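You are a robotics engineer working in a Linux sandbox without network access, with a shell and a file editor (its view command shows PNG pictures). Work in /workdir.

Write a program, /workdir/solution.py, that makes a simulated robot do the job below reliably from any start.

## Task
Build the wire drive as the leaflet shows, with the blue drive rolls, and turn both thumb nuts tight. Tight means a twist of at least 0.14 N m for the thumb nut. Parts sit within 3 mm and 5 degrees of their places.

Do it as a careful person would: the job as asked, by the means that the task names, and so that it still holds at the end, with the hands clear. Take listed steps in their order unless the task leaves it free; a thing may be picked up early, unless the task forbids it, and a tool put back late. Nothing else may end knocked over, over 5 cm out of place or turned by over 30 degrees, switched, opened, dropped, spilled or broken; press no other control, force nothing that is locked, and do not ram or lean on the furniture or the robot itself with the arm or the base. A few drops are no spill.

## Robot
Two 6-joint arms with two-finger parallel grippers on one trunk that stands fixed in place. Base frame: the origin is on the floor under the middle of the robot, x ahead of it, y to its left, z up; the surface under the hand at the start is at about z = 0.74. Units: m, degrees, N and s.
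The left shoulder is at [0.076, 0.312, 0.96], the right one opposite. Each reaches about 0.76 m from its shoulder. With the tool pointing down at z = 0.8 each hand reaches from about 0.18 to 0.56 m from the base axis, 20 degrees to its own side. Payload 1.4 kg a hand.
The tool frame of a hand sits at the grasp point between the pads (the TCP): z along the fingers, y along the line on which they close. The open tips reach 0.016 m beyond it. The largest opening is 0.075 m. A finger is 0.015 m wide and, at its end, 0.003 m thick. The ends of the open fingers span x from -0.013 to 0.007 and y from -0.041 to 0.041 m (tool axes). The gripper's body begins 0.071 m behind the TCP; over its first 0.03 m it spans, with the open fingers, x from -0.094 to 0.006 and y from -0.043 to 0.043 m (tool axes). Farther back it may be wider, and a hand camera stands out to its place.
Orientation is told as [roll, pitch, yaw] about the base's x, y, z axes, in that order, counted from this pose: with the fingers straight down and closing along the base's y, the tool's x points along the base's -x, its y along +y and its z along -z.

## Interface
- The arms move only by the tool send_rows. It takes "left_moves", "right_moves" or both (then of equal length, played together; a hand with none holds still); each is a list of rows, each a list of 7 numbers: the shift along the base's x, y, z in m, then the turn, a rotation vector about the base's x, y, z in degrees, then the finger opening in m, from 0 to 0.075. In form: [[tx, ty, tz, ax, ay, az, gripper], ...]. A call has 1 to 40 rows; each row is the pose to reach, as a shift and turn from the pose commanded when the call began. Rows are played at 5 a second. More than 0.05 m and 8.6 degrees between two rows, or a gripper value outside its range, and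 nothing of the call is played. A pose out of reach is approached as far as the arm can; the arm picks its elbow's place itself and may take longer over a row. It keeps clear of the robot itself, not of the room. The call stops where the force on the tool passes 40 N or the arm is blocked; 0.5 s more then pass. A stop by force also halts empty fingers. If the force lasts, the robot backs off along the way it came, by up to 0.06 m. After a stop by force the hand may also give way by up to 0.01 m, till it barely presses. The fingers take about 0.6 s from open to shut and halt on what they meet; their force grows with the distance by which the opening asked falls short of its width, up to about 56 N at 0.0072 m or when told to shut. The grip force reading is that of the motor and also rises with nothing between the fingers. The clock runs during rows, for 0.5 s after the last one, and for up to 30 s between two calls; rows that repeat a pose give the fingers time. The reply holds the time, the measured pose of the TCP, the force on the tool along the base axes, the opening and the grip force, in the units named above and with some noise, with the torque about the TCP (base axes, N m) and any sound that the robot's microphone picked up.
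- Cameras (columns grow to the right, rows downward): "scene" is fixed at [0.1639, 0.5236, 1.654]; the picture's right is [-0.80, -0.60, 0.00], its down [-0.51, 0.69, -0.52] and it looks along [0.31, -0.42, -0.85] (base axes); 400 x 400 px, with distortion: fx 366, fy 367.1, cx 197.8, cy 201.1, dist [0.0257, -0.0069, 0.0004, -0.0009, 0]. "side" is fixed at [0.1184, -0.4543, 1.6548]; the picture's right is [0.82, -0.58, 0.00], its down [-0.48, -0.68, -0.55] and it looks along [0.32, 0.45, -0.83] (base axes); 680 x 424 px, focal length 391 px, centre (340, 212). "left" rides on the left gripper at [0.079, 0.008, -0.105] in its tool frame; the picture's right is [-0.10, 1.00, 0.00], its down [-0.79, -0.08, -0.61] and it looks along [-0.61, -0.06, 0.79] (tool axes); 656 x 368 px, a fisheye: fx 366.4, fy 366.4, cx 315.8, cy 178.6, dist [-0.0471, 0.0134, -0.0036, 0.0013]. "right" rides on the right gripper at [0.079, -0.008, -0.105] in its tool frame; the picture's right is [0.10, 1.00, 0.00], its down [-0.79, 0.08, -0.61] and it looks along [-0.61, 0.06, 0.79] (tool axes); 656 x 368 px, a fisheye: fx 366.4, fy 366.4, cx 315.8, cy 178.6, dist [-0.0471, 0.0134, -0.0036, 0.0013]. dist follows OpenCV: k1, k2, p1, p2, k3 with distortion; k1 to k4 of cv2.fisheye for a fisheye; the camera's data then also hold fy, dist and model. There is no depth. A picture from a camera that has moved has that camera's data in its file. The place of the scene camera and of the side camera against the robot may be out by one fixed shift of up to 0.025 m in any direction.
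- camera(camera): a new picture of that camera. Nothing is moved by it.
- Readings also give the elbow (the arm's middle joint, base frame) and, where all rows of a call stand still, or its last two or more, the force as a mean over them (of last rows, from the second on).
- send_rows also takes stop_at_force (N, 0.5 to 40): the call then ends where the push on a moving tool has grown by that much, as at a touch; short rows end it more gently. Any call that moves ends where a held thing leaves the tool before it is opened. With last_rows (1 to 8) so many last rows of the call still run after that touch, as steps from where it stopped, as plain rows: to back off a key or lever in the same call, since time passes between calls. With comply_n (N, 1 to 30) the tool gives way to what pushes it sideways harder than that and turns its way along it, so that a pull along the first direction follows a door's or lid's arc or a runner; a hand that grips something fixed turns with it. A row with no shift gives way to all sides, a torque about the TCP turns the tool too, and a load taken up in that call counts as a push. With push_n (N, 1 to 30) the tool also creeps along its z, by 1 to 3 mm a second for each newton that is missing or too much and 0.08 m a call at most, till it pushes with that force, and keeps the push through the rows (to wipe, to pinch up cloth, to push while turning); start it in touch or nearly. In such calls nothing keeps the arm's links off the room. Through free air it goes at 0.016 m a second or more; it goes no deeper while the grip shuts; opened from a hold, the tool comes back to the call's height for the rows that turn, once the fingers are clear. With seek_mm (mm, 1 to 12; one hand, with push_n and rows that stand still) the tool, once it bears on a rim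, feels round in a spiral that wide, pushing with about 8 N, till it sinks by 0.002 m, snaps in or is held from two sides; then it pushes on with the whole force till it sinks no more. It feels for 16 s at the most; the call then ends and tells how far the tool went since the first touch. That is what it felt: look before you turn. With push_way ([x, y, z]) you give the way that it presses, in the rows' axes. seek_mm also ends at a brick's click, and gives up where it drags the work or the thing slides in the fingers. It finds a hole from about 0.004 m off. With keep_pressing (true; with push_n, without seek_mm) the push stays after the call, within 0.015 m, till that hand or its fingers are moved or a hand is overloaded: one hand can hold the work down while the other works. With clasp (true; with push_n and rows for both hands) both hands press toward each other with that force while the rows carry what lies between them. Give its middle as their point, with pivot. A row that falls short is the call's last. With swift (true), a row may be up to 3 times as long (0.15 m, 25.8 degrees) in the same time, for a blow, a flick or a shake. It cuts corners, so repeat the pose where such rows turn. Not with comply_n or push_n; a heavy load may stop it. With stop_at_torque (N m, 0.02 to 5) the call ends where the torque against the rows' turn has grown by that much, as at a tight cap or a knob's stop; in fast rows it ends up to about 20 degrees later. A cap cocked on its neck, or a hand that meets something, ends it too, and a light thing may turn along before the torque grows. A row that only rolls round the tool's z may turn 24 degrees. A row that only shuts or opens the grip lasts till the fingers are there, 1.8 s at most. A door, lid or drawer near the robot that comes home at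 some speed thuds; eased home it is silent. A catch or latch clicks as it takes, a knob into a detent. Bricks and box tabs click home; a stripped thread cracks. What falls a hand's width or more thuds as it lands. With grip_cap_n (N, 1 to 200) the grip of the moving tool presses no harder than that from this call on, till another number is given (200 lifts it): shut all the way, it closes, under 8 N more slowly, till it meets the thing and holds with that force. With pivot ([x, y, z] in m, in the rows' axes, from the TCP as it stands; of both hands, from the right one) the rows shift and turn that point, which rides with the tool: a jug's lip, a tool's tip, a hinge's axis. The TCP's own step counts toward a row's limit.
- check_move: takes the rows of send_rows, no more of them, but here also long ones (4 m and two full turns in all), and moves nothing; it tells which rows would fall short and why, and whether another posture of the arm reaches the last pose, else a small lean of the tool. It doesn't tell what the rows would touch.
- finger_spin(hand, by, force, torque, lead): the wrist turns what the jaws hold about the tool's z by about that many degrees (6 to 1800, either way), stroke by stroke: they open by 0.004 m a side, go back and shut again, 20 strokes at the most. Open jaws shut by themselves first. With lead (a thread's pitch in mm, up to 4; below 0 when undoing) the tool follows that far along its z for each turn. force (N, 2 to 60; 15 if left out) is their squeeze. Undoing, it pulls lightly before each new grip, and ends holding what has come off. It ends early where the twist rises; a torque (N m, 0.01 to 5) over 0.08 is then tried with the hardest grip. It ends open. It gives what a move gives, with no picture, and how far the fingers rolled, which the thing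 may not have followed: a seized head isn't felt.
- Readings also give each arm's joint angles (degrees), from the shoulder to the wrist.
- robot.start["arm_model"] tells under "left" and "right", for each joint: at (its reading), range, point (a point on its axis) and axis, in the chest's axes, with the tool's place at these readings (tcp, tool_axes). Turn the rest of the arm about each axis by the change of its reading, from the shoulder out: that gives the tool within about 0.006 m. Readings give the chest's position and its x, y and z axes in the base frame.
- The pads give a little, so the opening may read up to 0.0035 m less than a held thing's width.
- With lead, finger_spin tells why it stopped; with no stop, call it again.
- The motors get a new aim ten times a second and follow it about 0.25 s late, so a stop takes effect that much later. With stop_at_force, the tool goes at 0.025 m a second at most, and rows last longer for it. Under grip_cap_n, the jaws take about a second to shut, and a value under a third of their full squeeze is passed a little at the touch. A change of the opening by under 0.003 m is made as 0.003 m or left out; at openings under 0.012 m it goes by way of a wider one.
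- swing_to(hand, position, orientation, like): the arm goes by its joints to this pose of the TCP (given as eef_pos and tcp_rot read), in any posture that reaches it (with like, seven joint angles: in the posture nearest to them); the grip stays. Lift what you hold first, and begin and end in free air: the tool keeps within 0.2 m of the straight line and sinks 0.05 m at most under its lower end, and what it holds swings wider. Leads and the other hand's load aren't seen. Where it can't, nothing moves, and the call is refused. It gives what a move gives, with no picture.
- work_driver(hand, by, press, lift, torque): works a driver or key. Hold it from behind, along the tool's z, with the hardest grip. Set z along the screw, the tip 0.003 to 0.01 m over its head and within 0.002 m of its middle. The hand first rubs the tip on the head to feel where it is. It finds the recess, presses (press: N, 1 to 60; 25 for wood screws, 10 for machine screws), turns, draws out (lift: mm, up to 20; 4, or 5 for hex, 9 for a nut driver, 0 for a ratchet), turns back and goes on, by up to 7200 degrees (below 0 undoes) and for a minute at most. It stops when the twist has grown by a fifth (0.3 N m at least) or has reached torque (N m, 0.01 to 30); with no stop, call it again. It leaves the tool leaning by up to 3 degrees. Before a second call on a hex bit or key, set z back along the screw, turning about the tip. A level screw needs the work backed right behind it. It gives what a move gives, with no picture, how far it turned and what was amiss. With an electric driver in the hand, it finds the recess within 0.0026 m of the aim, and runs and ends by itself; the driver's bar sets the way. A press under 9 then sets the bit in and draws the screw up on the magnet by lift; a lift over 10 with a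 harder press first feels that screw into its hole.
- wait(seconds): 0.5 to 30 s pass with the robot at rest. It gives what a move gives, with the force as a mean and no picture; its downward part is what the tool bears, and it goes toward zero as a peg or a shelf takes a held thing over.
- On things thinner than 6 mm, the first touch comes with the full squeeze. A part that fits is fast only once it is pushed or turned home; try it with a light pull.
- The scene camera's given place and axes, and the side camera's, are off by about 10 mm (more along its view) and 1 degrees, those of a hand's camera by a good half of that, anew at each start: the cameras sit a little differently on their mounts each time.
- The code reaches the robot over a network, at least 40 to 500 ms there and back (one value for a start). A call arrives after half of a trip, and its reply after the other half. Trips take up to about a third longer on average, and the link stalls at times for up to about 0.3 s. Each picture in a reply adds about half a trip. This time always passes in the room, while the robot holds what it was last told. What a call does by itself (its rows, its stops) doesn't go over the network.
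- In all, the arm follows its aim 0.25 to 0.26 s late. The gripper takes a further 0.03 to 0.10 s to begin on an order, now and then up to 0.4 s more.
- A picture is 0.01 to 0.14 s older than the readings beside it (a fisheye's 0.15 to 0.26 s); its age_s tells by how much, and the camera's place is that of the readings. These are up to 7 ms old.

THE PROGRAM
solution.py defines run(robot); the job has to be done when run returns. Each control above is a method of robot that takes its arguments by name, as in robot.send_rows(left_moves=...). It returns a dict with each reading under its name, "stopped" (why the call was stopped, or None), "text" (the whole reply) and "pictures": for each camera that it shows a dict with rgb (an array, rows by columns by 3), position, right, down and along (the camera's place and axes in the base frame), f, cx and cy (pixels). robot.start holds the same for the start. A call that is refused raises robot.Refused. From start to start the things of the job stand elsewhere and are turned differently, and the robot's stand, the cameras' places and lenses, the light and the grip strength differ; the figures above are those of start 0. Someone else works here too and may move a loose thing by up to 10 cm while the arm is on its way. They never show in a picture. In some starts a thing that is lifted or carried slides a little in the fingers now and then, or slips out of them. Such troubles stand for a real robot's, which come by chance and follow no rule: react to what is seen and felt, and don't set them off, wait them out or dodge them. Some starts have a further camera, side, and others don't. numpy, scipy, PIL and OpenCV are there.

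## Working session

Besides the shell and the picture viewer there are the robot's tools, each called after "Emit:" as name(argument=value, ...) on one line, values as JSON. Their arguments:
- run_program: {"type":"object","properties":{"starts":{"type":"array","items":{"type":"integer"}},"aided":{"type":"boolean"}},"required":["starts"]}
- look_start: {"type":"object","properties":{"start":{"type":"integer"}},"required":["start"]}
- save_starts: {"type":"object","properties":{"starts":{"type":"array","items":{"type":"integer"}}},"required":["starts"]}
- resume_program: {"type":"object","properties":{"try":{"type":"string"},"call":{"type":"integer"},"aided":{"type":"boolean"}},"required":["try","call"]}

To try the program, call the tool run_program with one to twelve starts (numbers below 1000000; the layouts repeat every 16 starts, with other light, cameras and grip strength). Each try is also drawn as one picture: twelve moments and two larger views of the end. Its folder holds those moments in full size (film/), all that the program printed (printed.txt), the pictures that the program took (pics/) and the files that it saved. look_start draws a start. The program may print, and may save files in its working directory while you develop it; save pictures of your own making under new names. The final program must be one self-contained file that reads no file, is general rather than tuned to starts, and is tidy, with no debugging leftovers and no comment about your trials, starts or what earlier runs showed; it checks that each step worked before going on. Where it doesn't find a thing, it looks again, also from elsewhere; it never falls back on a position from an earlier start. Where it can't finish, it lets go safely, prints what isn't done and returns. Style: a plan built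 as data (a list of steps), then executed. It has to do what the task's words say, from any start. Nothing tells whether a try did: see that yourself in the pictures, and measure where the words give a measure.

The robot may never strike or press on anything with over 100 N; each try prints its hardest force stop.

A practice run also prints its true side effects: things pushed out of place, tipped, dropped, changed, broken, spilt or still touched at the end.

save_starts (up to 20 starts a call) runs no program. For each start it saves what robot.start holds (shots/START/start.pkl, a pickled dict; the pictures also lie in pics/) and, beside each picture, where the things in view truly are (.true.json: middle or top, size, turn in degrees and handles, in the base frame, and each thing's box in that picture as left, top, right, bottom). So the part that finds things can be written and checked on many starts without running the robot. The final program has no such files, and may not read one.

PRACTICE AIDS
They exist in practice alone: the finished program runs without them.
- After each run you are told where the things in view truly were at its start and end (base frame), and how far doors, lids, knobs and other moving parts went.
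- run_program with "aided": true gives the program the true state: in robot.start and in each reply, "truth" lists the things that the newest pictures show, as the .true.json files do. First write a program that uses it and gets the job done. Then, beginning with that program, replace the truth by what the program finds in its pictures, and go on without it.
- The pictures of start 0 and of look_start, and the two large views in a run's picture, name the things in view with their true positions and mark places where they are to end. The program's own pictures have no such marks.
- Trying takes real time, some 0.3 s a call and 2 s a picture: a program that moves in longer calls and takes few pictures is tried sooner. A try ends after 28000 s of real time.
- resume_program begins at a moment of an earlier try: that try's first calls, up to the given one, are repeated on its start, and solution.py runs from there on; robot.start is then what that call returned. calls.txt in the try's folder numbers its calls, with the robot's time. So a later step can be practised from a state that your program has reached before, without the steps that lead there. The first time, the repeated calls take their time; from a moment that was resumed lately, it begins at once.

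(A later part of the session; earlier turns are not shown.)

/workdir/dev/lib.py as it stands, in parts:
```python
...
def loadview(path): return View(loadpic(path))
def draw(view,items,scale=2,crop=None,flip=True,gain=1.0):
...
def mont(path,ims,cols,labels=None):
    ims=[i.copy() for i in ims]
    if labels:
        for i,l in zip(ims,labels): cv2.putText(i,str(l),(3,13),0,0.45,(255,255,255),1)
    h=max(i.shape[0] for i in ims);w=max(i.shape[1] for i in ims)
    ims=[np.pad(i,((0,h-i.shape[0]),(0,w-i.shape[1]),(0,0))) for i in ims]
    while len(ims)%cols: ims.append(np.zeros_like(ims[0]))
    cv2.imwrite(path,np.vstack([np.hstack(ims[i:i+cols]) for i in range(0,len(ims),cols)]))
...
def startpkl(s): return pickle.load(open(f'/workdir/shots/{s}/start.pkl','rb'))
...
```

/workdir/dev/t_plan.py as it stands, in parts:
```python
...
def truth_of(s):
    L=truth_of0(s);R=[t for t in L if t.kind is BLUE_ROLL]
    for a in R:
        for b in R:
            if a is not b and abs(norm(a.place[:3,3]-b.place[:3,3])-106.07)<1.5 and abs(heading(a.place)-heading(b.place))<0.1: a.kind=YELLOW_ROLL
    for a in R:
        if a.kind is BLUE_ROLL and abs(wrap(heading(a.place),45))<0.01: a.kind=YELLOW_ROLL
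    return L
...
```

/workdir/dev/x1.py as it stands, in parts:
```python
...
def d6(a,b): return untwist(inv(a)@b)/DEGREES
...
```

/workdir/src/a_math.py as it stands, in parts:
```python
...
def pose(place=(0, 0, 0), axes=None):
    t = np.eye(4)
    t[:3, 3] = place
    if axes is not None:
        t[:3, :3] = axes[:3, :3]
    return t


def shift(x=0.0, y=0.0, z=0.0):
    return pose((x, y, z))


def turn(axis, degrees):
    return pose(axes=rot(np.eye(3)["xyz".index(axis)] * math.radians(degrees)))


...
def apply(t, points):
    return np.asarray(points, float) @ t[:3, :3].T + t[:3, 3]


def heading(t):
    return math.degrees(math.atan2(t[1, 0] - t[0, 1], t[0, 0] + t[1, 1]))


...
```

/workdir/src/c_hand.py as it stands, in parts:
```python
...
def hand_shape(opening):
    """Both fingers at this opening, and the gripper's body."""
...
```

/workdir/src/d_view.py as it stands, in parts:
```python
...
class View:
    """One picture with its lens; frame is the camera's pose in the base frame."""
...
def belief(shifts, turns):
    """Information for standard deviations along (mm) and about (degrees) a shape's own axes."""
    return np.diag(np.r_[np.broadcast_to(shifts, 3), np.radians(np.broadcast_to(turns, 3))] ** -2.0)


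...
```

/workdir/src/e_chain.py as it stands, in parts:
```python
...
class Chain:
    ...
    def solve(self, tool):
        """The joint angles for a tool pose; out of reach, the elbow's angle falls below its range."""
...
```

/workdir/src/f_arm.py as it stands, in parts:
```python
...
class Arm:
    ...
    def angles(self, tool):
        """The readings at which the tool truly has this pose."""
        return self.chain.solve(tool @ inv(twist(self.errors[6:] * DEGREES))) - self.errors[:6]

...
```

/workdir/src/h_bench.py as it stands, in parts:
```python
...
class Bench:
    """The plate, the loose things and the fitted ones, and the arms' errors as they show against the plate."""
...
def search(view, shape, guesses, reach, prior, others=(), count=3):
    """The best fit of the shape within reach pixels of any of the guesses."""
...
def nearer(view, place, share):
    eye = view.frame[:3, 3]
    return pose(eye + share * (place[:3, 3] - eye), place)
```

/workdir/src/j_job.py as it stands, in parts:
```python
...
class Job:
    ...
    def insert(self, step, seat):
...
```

View /workdir/v/a.png

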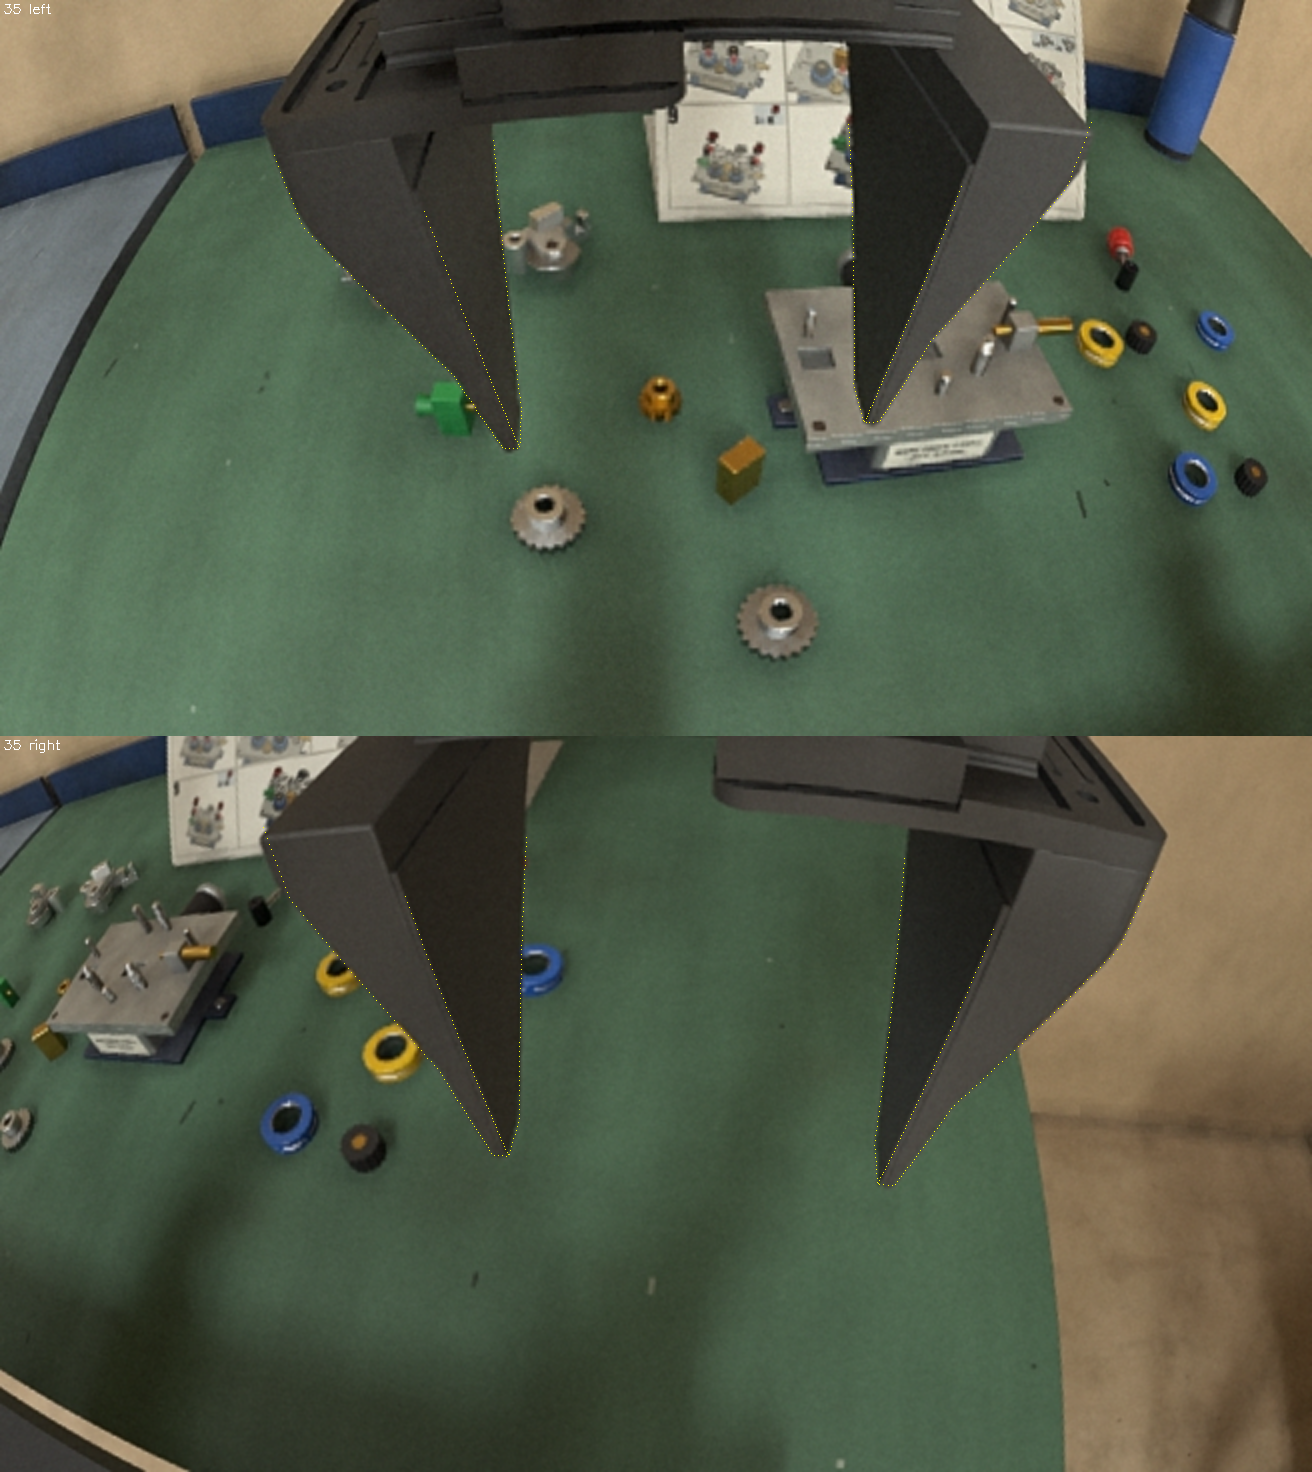

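```bash
cd /workdir; cat > dev/t_cal.py <<'E'
from x1 import *
s=35;d=startpkl(s);arms=[Arm(None,n,d) for n in ('left','right')];B=Bench(arms)
nom={a.side:inv(a.read)@View(d['pictures'][a.side]).given for a in arms}
P=pose((503,50,790),turn('z',-90));ims=[];S=[]
for f in sorted(glob.glob('runs/025_start35/pics/*.png')):
    n=f[:-4].split('_')[-1]
    if '000' in f or n not in('left','right'): continue
    a=arms[n=='right'];v=loadview(f[:-4]);read=v.given@inv(nom[n]);v.arm=a;v.angles=a.chain.solve(read);v.tool=read;v.frame=read@a.mount;v.covers=[(hand_shape(75),read)]
    g=search(v,PLATE,[nearer(v,P,k) for k in (0.9,1,1.1)],80,belief(30,6),count=6);g=fit([v],PLATE,g.place,belief(30,6))
    true=P@inv(g.place)@read
    print(f[-14:],round(g.score,2),v.angles.round(1),'true-read angles',(a.chain.solve(true)-v.angles).round(1),d6(read,true))
    if n=='right': ims.append(draw(v,[(PLATE,g.place)],1))
mont('v/a.png',ims,2)
E
python dev/t_cal.py; grep -v '^survey' runs/025_start34/out.txt
```

```text
s/004_left.png 0.53 [ 25.2  -7.7 109.1  58.1  89.7   0.5] true-read angles [ 1.4 -4.2  1.9 -2.6 -0.1 -0.3] [ -4.49  -7.18 -10.47   0.72  -4.91   1.58]
s/006_left.png 0.54 [27.4 23.4 91.4 50.2 90.   0.3] true-read angles [ 0.8 -4.6  5.2 -5.4 -0.3 -0.7] [-2.25 -6.15 -7.43  0.57 -4.88  1.56]
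s/009_left.png 0.58 [  4.1  41.   72.2  65.9  53.8 -79.4] true-read angles [-0.2 -5.8  8.1 -7.3 -0.8 -2. ] [-4.7  -1.47 -6.37 -4.   -1.46  4.79]
s/011_left.png 0.58 [ 25.5  56.   41.4  79.3  83.1 -45.2] true-read angles [  0.7  -8.4  14.2 -11.   -0.7  -1. ] [-5.65 -5.01 -2.93 -3.   -4.06  2.29]
s/014_left.png 0.57 [ 27.7   5.4 128.6  13.2  90.5   1.7] true-read angles [ 1.1 -5.2  4.1 -3.9 -0.1 -1. ] [ -5.43  -6.36 -13.31   0.87  -4.97   1.85]
s/016_left.png 0.54 [ 51.6  41.7  70.9  66.7 127.9  83.8] true-read angles [ 1.7 -2.9  4.2 -4.2 -0.4  1. ] [  9.73  -4.25 -10.89   3.36   0.13  -1.38]
s/019_left.png 0.66 [-12.3  35.9  59.   81.1  91.3   2.3] true-read angles [-1.1 -3.9  3.5 -4.1 -0.9 -3.2] [-4.73  7.69 -9.64  0.82 -4.42  1.98]
s/021_left.png 0.69 [-24.3  23.1  78.   85.   91.    2.3] true-read angles [-1.2 -6.   8.4 -8.5 -1.6 -2.3] [-0.4   3.58  6.81  1.82 -6.11  1.05]
/025_right.png 0.62 [36.4 35.5 70.3 53.2 90.3  0.6] true-read angles [-0.6  3.1 -4.5  5.2  1.6 -1.4] [  6.05 -10.66   3.13   1.78   3.86  -0.91]
/027_right.png 0.63 [ 26.3  62.   30.9  72.9  59.9 -69.2] true-read angles [ -0.1  14.8 -25.8  18.3   2.   -1.3] [21.47 14.32 11.43 -5.3   4.1   2.39]
/030_right.png 0.53 [ 38.7  12.  118.8   7.5  87.6   0.4] true-read angles [-1.2  2.5 -6.3  4.1  0.6 -2.1] [-20.53 -12.52   2.32   1.35   0.33  -1.17]
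/032_right.png 0.52 [ 56.4  31.5  86.2  44.6 120.1  63.8] true-read angles [-2.1  3.3 -5.9  6.8 -0.7 -2.8] [ -9.34 -11.4    7.24   4.11   2.29  -3.16]
/035_right.png 0.18 [ 53.4  63.8  21.   80.6 118.1  76.4] true-read angles [ -1.5  17.9 -35.9  25.6  -3.5   2.5] [ -0.23 -14.42   1.47   6.62   4.68   0.5 ]
first 0.5002964471344794 [517.7   48.42 803.38] -89.51289835116825 4.0325047436837105
left 0.55 [ 3.01 -0.31 -0.53  0.6  -0.02 -0.39] [31. 34. 68. 65. 93. -1.]
left 0.59 [-2.22  1.25 -1.4   0.15  0.15  0.25] [  8.  23. 101.  36.  58. -62.]
left 0.56 [ 0.58  2.05  1.72  0.09 -0.19  0.31] [ 31.   1. 133.   6.  93.   1.]
left 0.57 [-0.7  -0.04  2.45  0.36  0.2   0.04] [ 54.  24. 100.  37. 128.  63.]
left 0.56 [-2.41  0.23  1.34 -0.32 -0.02  0.1 ] [ 47.  53.  48.  75. 123.  92.]
[-0.    0.62  0.9   1.54 -3.41 -0.31  0.53  0.64 -1.   -0.4  -0.08 -0.03] [487.5   39.11 784.58] -90.72554748144506
right 0.59 [-6.95 14.18  1.05 -1.58  0.41 -2.04] [38. 29. 83. 49. 90. -0.]
right 0.59 [ 0.2  -1.38 -1.75 -0.75  0.04 -0.02] [ 15.  49.  60.  66.  52. -77.]
right 0.56 [-0.08  0.48  0.01 -0.12  0.01 -0.24] [ 38.  11. 122.  10.  90.   4.]
right 0.64 [-0.56  0.26  2.57 -0.22 -0.21  0.15] [38. 66. 25. 80. 93. 19.]
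right 0.61 [ 0.7   0.51  4.06 -0.21  0.16  0.01] [ 60.  49.  60.  67. 128.  84.]
[ 0.89  0.04  1.2  -2.3  -0.67 -4.03 -0.7  -1.13 -0.63  0.3   0.1  -0.08] [499.19  59.16 784.59] -88.04585908736591
cover [0.09 0.2  0.17 0.11 0.1  0.09 0.1  0.09 0.04 0.01 0.01] 47.2
res [0.53 0.59 0.87 0.21 0.25 0.15]
== checkpoint s call 31
real 78.14099192619324 8.427261484
```

View /workdir/v/a.png

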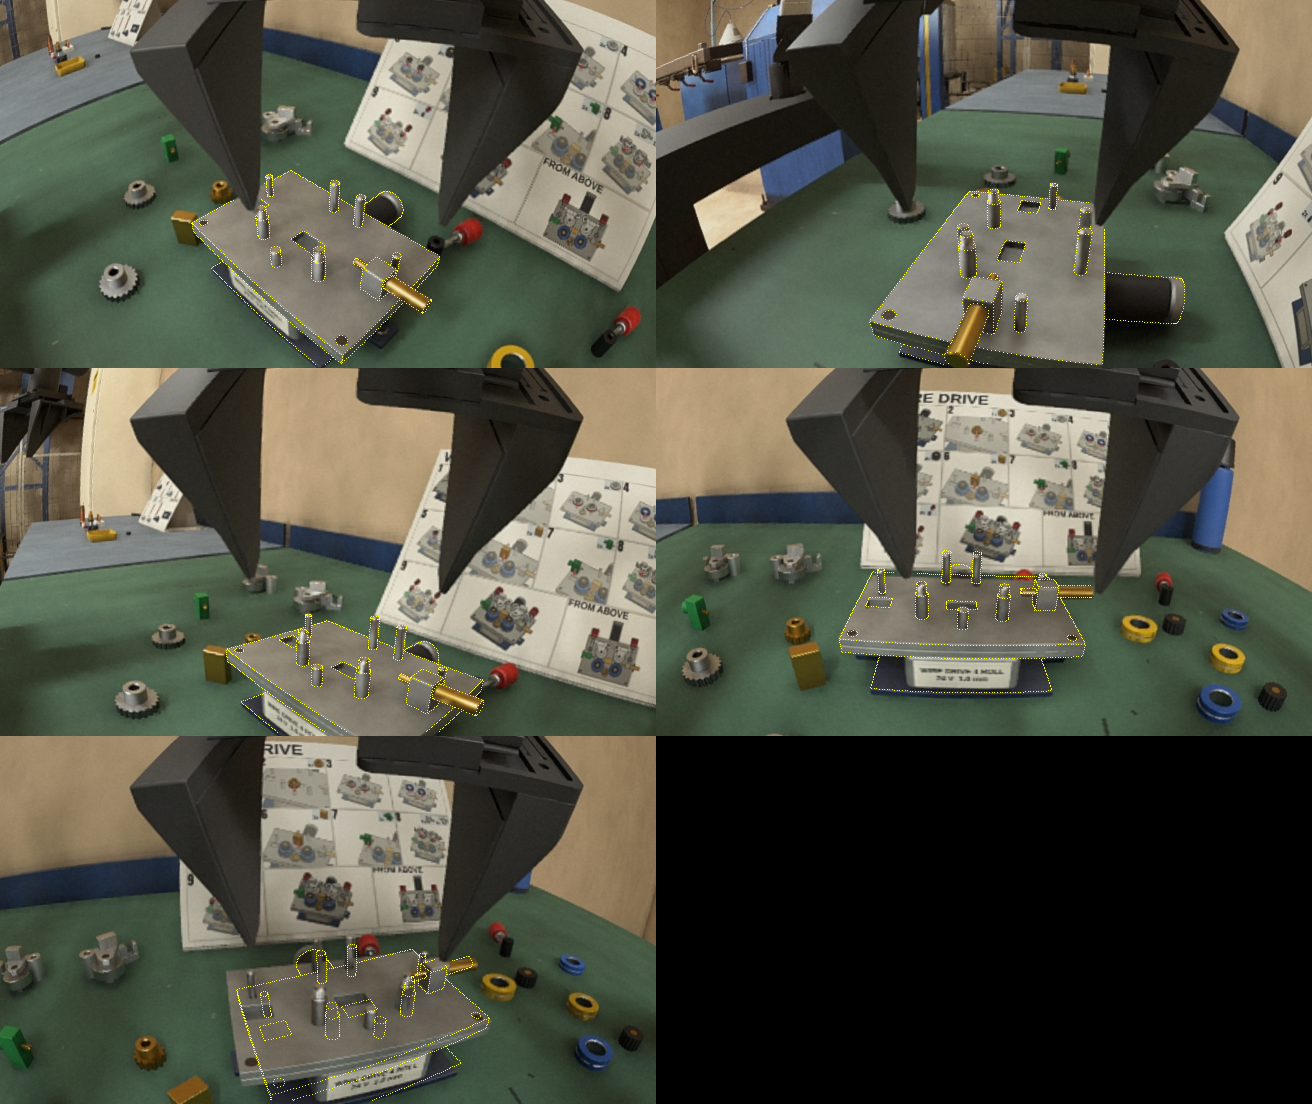

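```bash
cd /workdir; cat >> dev/t_plan.py <<'E'
def true_plate(s):
    Y=[t for t in truth_of(s) if t.kind is YELLOW_ROLL]
    if len(Y)<2: return None
    for a,b in (Y,Y[::-1]):
        P=a.place@shift(-265,40,0)
        if norm(apply(P,(190,35,0))[:2]-b.place[:2,3])<2: P[2,3]=a.place[2,3]+50;return P
E
cat > dev/t_cal.py <<'E'
from x1 import *
for s in map(int,sys.argv[1:]):
  d=startpkl(s);arms=[Arm(None,n,d) for n in ('left','right')];B=Bench(arms)
  nom={a.side:inv(a.read)@View(d['pictures'][a.side]).given for a in arms}
  P=true_plate(s);print(s,None if P is None else (P[:3,3],heading(P)))
  if P is None: continue
  out=[]
  for f in sorted(glob.glob(f'runs/*_start{s}/pics/*.png')):
    n=f[:-4].split('_')[-1]
    if n not in('left','right'): continue
    a=arms[n=='right'];v=loadview(f[:-4]);read=v.given@inv(nom[n]);v.arm=a;v.angles=a.chain.solve(read);v.tool=read;v.frame=read@a.mount;v.covers=[(hand_shape(75),read)]
    g=search(v,PLATE,[nearer(v,P,k) for k in (0.9,1,1.1)],90,belief(30,6),count=6)
    if g.score<0.3 or g.length<600: continue
    g=fit([v],PLATE,g.place,belief(30,6))
    true=P@inv(g.place)@read;e=a.chain.solve(true)-v.angles
    print(f[-13:-4],round(g.score,2),v.angles.round(0),'tilt',round(180-v.angles[1:4].sum()),'d',e.round(1),'pitch',e[1:4].sum().round(1),(true-read)[:3,3])
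    out.append((n,v.angles,true,g.information,inv(g.place)@read))
  pickle.dump(out,open(f'dev/cal_{s}.pkl','wb'))
E
python dev/t_cal.py 35 34 33 32 > v/o1.txt & python dev/t_cal.py 36 37 38 39 > v/o2.txt; wait; cat v/o1.txt | head -70; python - <<'E'
import sys;sys.path.insert(0,'dev')
from t_plan import *
for s in list(range(16))+list(range(32,48)):
    P=true_plate(s);print(s,None if P is None else (P[:3,3],round(heading(P),1)),end=' | ')
E
```

```text
35 None
34 None
33 None
32 None
0 None | 1 None | 2 (array([503.  ,  50.02, 790.  ]), -90.0) | 3 None | 4 None | 5 (array([503.  ,  50.02, 790.  ]), -90.0) | 6 None | 7 (array([503.  ,  50.02, 790.  ]), -90.0) | 8 (array([ 391.68, -319.89,  790.  ]), -135.0) | 9 (array([503.  ,  50.02, 790.  ]), -90.0) | 10 None | 11 None | 12 (array([503.  ,  50.02, 790.  ]), -90.0) | 13 (array([503.  ,  50.02, 790.  ]), -90.0) | 14 None | 15 None | 32 None | 33 None | 34 None | 35 None | 36 None | 37 (array([503.  ,  50.02, 790.  ]), -90.0) | 38 None | 39 None | 40 (array([ 391.68, -319.89,  790.  ]), -135.0) | 41 (array([503.  ,  50.02, 790.  ]), -90.0) | 42 None | 43 (array([503.  ,  50.02, 790.  ]), -90.0) | 44 None | 45 None | 46 (array([503.  ,  50.02, 790.  ]), -90.0) | 47 None | 
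```

```bash
cd /workdir; cat >> dev/t_plan.py <<'E'
def plate_of(s):
    l=s%16
    for k in (l,l+32):
        P=true_plate(k)
        if P is not None: return P
    return pose((503,-50 if l==4 else 50,790),turn('z',-90))
E
sed -i 's/P=true_plate(s);print/P=plate_of(s);print/' dev/t_cal.py
python dev/t_cal.py 35 34 33 32 > v/o1.txt & python dev/t_cal.py 36 37 38 39 > v/o2.txt; wait; cat v/o1.txt
```

```text
35 (array([503.,  50., 790.]), -90.0)
/000_left 0.53 [14. 10. 92. 79. 90. 13.] tilt -1 d [ 0.4 -4.4  3.5 -4.3 -0.8 -1.2] pitch -5.2 [ 0.46 -3.47  3.53]
000_right 0.54 [-28.   5.  98.  77.  91. -28.] tilt 0 d [ 2.7  2.7 -2.1  2.5  0.6  1.8] pitch 3.1 [ 5.02 10.28 -0.96]
/004_left 0.53 [ 25.  -8. 109.  58.  90.   1.] tilt 20 d [ 1.4 -4.2  1.9 -2.6 -0.1 -0.3] pitch -4.9 [-2.48 -6.65 11.44]
/006_left 0.54 [27. 23. 91. 50. 90.  0.] tilt 15 d [ 0.8 -4.6  5.2 -5.4 -0.3 -0.7] pitch -4.9 [-2.58 -5.58  7.77]
/009_left 0.58 [  4.  41.  72.  66.  54. -79.] tilt 1 d [-0.2 -5.8  8.1 -7.3 -0.8 -2. ] pitch -5.0 [-0.74 -0.13  8.02]
/011_left 0.58 [ 26.  56.  41.  79.  83. -45.] tilt 3 d [  0.7  -8.4  14.2 -11.   -0.7  -1. ] pitch -5.1 [-2.88 -6.53  3.83]
/014_left 0.57 [ 28.   5. 129.  13.  90.   2.] tilt 33 d [ 1.1 -5.2  4.1 -3.9 -0.1 -1. ] pitch -5.0 [-5.09 -4.45 14.19]
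/016_left 0.54 [ 52.  42.  71.  67. 128.  84.] tilt 1 d [ 1.7 -2.9  4.2 -4.2 -0.4  1. ] pitch -2.9 [ -9.55 -11.59   2.41]
/019_left 0.66 [-12.  36.  59.  81.  91.   2.] tilt 4 d [-1.1 -3.9  3.5 -4.1 -0.9 -3.2] pitch -4.4 [ 2.02  8.28 10.09]
025_right 0.62 [36. 36. 70. 53. 90.  1.] tilt 21 d [-0.6  3.1 -4.5  5.2  1.6 -1.4] pitch 3.8 [  2.57 -11.3   -5.07]
027_right 0.63 [ 26.  62.  31.  73.  60. -69.] tilt 14 d [ -0.1  14.8 -25.8  18.3   2.   -1.3] pitch 7.4 [-11.23 -13.63 -22.02]
030_right 0.53 [ 39.  12. 119.   7.  88.   0.] tilt 42 d [-1.2  2.5 -6.3  4.1  0.6 -2.1] pitch 0.4 [21.23  0.9  11.49]
032_right 0.52 [ 56.  32.  86.  45. 120.  64.] tilt 18 d [-2.1  3.3 -5.9  6.8 -0.7 -2.8] pitch 4.3 [  9.41 -13.38  -1.44]
34 (array([503.  ,  50.02, 790.  ]), -90.0)
/000_left 0.48 [-36.   5.  97.  77.  91. -36.] tilt 1 d [ 0.4  2.8 -1.6  1.  -4.4  0.7] pitch 2.3 [ 11.5  -10.62  -7.03]
000_right 0.51 [-31.   6.  96.  78.  91. -30.] tilt 1 d [ 0.5 -1.8  2.2 -2.4 -1.4 -2.5] pitch -1.9 [ 3.22  3.31 -2.76]
/002_left 0.5 [ 31.  -8. 109.  58.  90.  -0.] tilt 21 d [-2.8  2.1 -2.1  3.1 -3.6 -2.2] pitch 3.1 [-0.44  5.9  -0.62]
/005_left 0.55 [30. 33. 69. 65. 92. -1.] tilt 14 d [-2.2  2.6 -4.   4.5 -3.4 -1.4] pitch 3.2 [ 0.29  8.47 -1.46]
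/007_left 0.59 [  8.  24. 101.  36.  58. -62.] tilt 19 d [-1.6  2.2 -3.4  4.7 -3.2 -1.3] pitch 3.5 [-0.8   2.94  0.81]
/010_left 0.56 [ 31.   1. 132.   6.  93.   0.] tilt 41 d [-2.7  1.4 -1.5  3.2 -4.2 -2.3] pitch 3.1 [-0.84  8.15 -6.38]
/012_left 0.57 [ 53.  23. 101.  35. 127.  62.] tilt 21 d [-2.6  0.8 -0.7  2.2 -3.7 -2.2] pitch 2.4 [ 1.6  13.15 -8.57]
/015_left 0.56 [ 47.  53.  48.  75. 124.  91.] tilt 4 d [-1.8  2.2 -3.   3.6 -3.  -1.4] pitch 2.8 [-0.58 11.07 -7.86]
/020_left 0.62 [-23.  23.  76.  85.  93.   1.] tilt -5 d [-0.2  0.7  0.1  0.7 -4.   0.9] pitch 1.5 [  1.55 -11.33  -3.17]
024_right 0.59 [38. 28. 83. 49. 91.  0.] tilt 20 d [ 0.3 -0.7  0.8 -1.1  0.4 -2.8] pitch -1.0 [ 1.97 -0.18  1.85]
026_right 0.59 [ 15.  47.  62.  65.  53. -77.] tilt 6 d [ 0.2 -1.4  1.6 -2.1  0.2 -2.6] pitch -1.8 [4.32 1.86 3.99]
029_right 0.56 [ 37.  12. 121.  11.  89.   3.] tilt 37 d [ 0.5 -1.   0.9 -0.8  0.6 -3. ] pitch -0.9 [-0.17 -1.11  3.  ]
031_right 0.64 [38. 65. 25. 80. 92. 19.] tilt 10 d [ 0.1 -1.3  2.3 -2.1  0.  -2.8] pitch -1.0 [2.93 0.03 0.75]
034_right 0.61 [ 60.  49.  60.  66. 127.  84.] tilt 4 d [ 0.4  0.9 -0.9  0.3 -0.  -2.1] pitch 0.3 [-2.51  1.64 -3.61]
036_right 0.59 [-1. 37. 57. 79. 91.  5.] tilt 8 d [ 0.6 -2.9  3.9 -2.7  0.1 -2. ] pitch -1.8 [-2.73  2.73  3.39]
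039_right 0.59 [-13.  24.  76.  85.  91.   4.] tilt -5 d [ 1.  -3.5  4.4 -3.4 -0.6 -1.3] pitch -2.5 [-2.99  6.77 -0.65]
33 (array([503.,  50., 790.]), -90.0)
/000_left 0.52 [-36.   5.  98.  77.  91. -35.] tilt 0 d [ 1.7  0.8  0.1  0.3  0.6 -0.4] pitch 1.1 [ 3.22 -4.68 -3.05]
000_right 0.52 [-31.   5.  98.  77.  91. -30.] tilt 0 d [ 0.8 -0.7  0.9 -1.3 -0.3  0.2] pitch -1.0 [ 3.51  3.29 -1.71]
/002_left 0.54 [ 26.  -9. 110.  57.  90.  -0.] tilt 21 d [ 0.4  1.2 -1.5  1.6  1.9 -1.5] pitch 1.3 [2.09 4.12 1.35]
/005_left 0.6 [28. 33. 68. 66. 88.  0.] tilt 12 d [ 0.5  1.6 -3.1  2.9  2.3 -1.3] pitch 1.4 [1.84 3.17 2.24]
/007_left 0.62 [ 13.  55.  46.  78.  58. -89.] tilt 1 d [ 0.8  1.2 -2.9  2.4  2.2 -0.8] pitch 0.7 [-0.45 -0.42  0.75]
/010_left 0.57 [  6.  25. 100.  38.  53. -61.] tilt 17 d [ 0.9  0.6 -1.5  2.1  2.1 -1.3] pitch 1.2 [-0.29 -0.12 -0.54]
/012_left 0.59 [ 29.   3. 130.   8.  88.   2.] tilt 39 d [ 0.5  0.5 -1.1  2.   2.2 -1.5] pitch 1.4 [ 0.65  4.59 -0.64]
/015_left 0.6 [ 51.  24.  99.  38. 122.  64.] tilt 19 d [ 0.2  1.  -1.7  2.1  2.  -1.8] pitch 1.4 [2.64 4.79 1.58]
/017_left 0.67 [-12.  36.  57.  76.  89.   2.] tilt 10 d [ 0.9  1.7 -4.   3.8  1.8 -0.9] pitch 1.5 [-2.09 -1.24  5.36]
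/020_left 0.64 [-24.  23.  77.  85.  88.   2.] tilt -5 d [ 1.4 -0.6  1.9 -1.   0.7 -0.3] pitch 0.3 [-1.38 -5.99 -4.48]
023_right 0.58 [39. 32. 76. 52. 90.  0.] tilt 21 d [ 0.3 -0.5  0.7 -0.5  1.3 -0.2] pitch -0.2 [ 0.27 -1.71  0.33]
026_right 0.64 [ 21.  57.  38.  78.  60. -75.] tilt 8 d [ 0.2 -1.5  2.4 -1.5  1.1 -0.4] pitch -0.6 [ 0.17 -1.76  1.19]
028_right 0.53 [ 38.  15. 116.  11.  88.  -1.] tilt 37 d [ 0.4 -0.7  0.8 -0.3  1.3 -0.6] pitch -0.2 [-1.24 -2.87  0.66]
031_right 0.56 [ 58.  35.  83.  43. 122.  59.] tilt 19 d [ 0.4  0.3 -0.1  0.1  1.2 -0.2] pitch 0.3 [ 0.39 -0.58 -0.8 ]
033_right 0.55 [ 56.  55.  41.  76. 119.  75.] tilt 9 d [ 0.6  1.  -1.3  0.6  1.1 -0.1] pitch 0.3 [-0.79  2.52 -1.75]
036_right 0.58 [-1. 37. 57. 79. 89.  1.] tilt 8 d [ 0.6 -1.6  2.1 -1.6  0.8  0.4] pitch -1.0 [-1.23  2.48  2.07]
038_right 0.56 [-13.  24.  76.  86.  89.   1.] tilt -5 d [ 0.9 -1.9  2.5 -2.3  0.2  0.7] pitch -1.6 [ 0.01  4.7  -1.38]
32 (array([503.,  50., 790.]), -90.0)
/000_left 0.42 [-38.   5.  98.  77.  90. -38.] tilt 1 d [ 1.7 -0.7  2.  -2.1  1.2 -0.1] pitch -0.8 [ 3.47 -2.61 -5.55]
000_right 0.56 [-28.   5.  97.  77.  91. -28.] tilt 0 d [-0.2 -0.7  0.  -0.8 -0.   1.6] pitch -1.5 [ 2.39 -0.7   2.17]
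/004_left 0.43 [ 31.  -7. 108.  60.  90.  -1.] tilt 18 d [ 1.2  0.2 -1.2  0.6  2.3 -0.3] pitch -0.4 [ 2.6  -0.02  4.85]
/006_left 0.49 [29. 19. 95. 46. 88.  0.] tilt 19 d [ 1.3 -0.2 -0.6  0.5  2.4 -0.5] pitch -0.3 [ 0.32 -1.75  3.93]
/009_left 0.51 [ 13.  53.  48.  78.  58. -90.] tilt 0 d [ 1.  -0.5  0.4 -0.8  2.3 -0.5] pitch -0.9 [ 1.18 -2.46  0.48]
/011_left 0.49 [28. 48. 59. 64. 87. -1.] tilt 9 d [ 0.8  0.1 -0.5  0.2  2.1 -0.7] pitch -0.2 [ 1.18 -0.54  1.7 ]
/014_left 0.5 [ 51.  25. 100.  40. 122.  63.] tilt 16 d [ 1.   0.3 -1.2  1.2  1.9 -0.3] pitch 0.3 [-0.17 -2.21  4.92]
/016_left 0.5 [ 45.  54.  47.  79. 119.  92.] tilt 0 d [ 1.3  0.7 -1.7  0.9  1.9 -0.3] pitch -0.1 [-1.87 -5.84  2.91]
/019_left 0.44 [12. 37. 59. 77. 88.  1.] tilt 8 d [ 1.3  0.9 -2.7  1.9  2.5 -0.5] pitch 0.1 [ 1.   -2.19  5.31]
/021_left 0.54 [-12.  36.  57.  78.  88.   1.] tilt 9 d [ 1.1 -0.8 -0.3  0.8  2.5 -0.6] pitch -0.4 [-2.43 -0.55  7.19]
/023_left 0.54 [-24.  23.  77.  86.  88.   1.] tilt -6 d [ 1.3 -2.4  3.6 -2.8  1.7  0. ] pitch -1.6 [-2.2  -3.28 -3.36]
027_right 0.59 [38. 35. 72. 53. 90.  0.] tilt 21 d [ 0.3 -1.3  1.5 -1.2  0.7  2.2] pitch -1.0 [-1.91  1.36  3.54]
030_right 0.62 [ 25.  63.  32.  77.  62. -73.] tilt 9 d [ 0.5 -2.9  4.8 -3.2  0.7  2.2] pitch -1.2 [-2.96  1.9   3.  ]
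032_right 0.58 [ 38.  17. 115.  12.  89.  -2.] tilt 36 d [ 0.4 -1.4  1.  -0.5  0.7  2. ] pitch -0.9 [-3.1   0.66  5.11]
035_right 0.62 [ 58.  37.  80.  45. 122.  57.] tilt 18 d [ 0.5 -1.2  1.6 -1.1  0.5  2.3] pitch -0.7 [-3.05  1.87  2.66]
037_right 0.6 [ 52.  61.  34.  75. 119.  69.] tilt 9 d [ 0.8 -2.2  4.  -2.3  0.6  2.6] pitch -0.5 [-4.42  4.35  1.76]
040_right 0.63 [-1. 36. 58. 78. 90. -2.] tilt 8 d [ 0.2 -2.3  2.7 -2.3  0.5  2.1] pitch -1.8 [-0.62  1.59  3.78]
042_right 0.6 [-12.  24.  75.  86.  90.  -2.] tilt -6 d [ 0.3 -2.1  2.8 -2.7  0.2  2.4] pitch -2.1 [ 0.39  2.78 -1.29]
```

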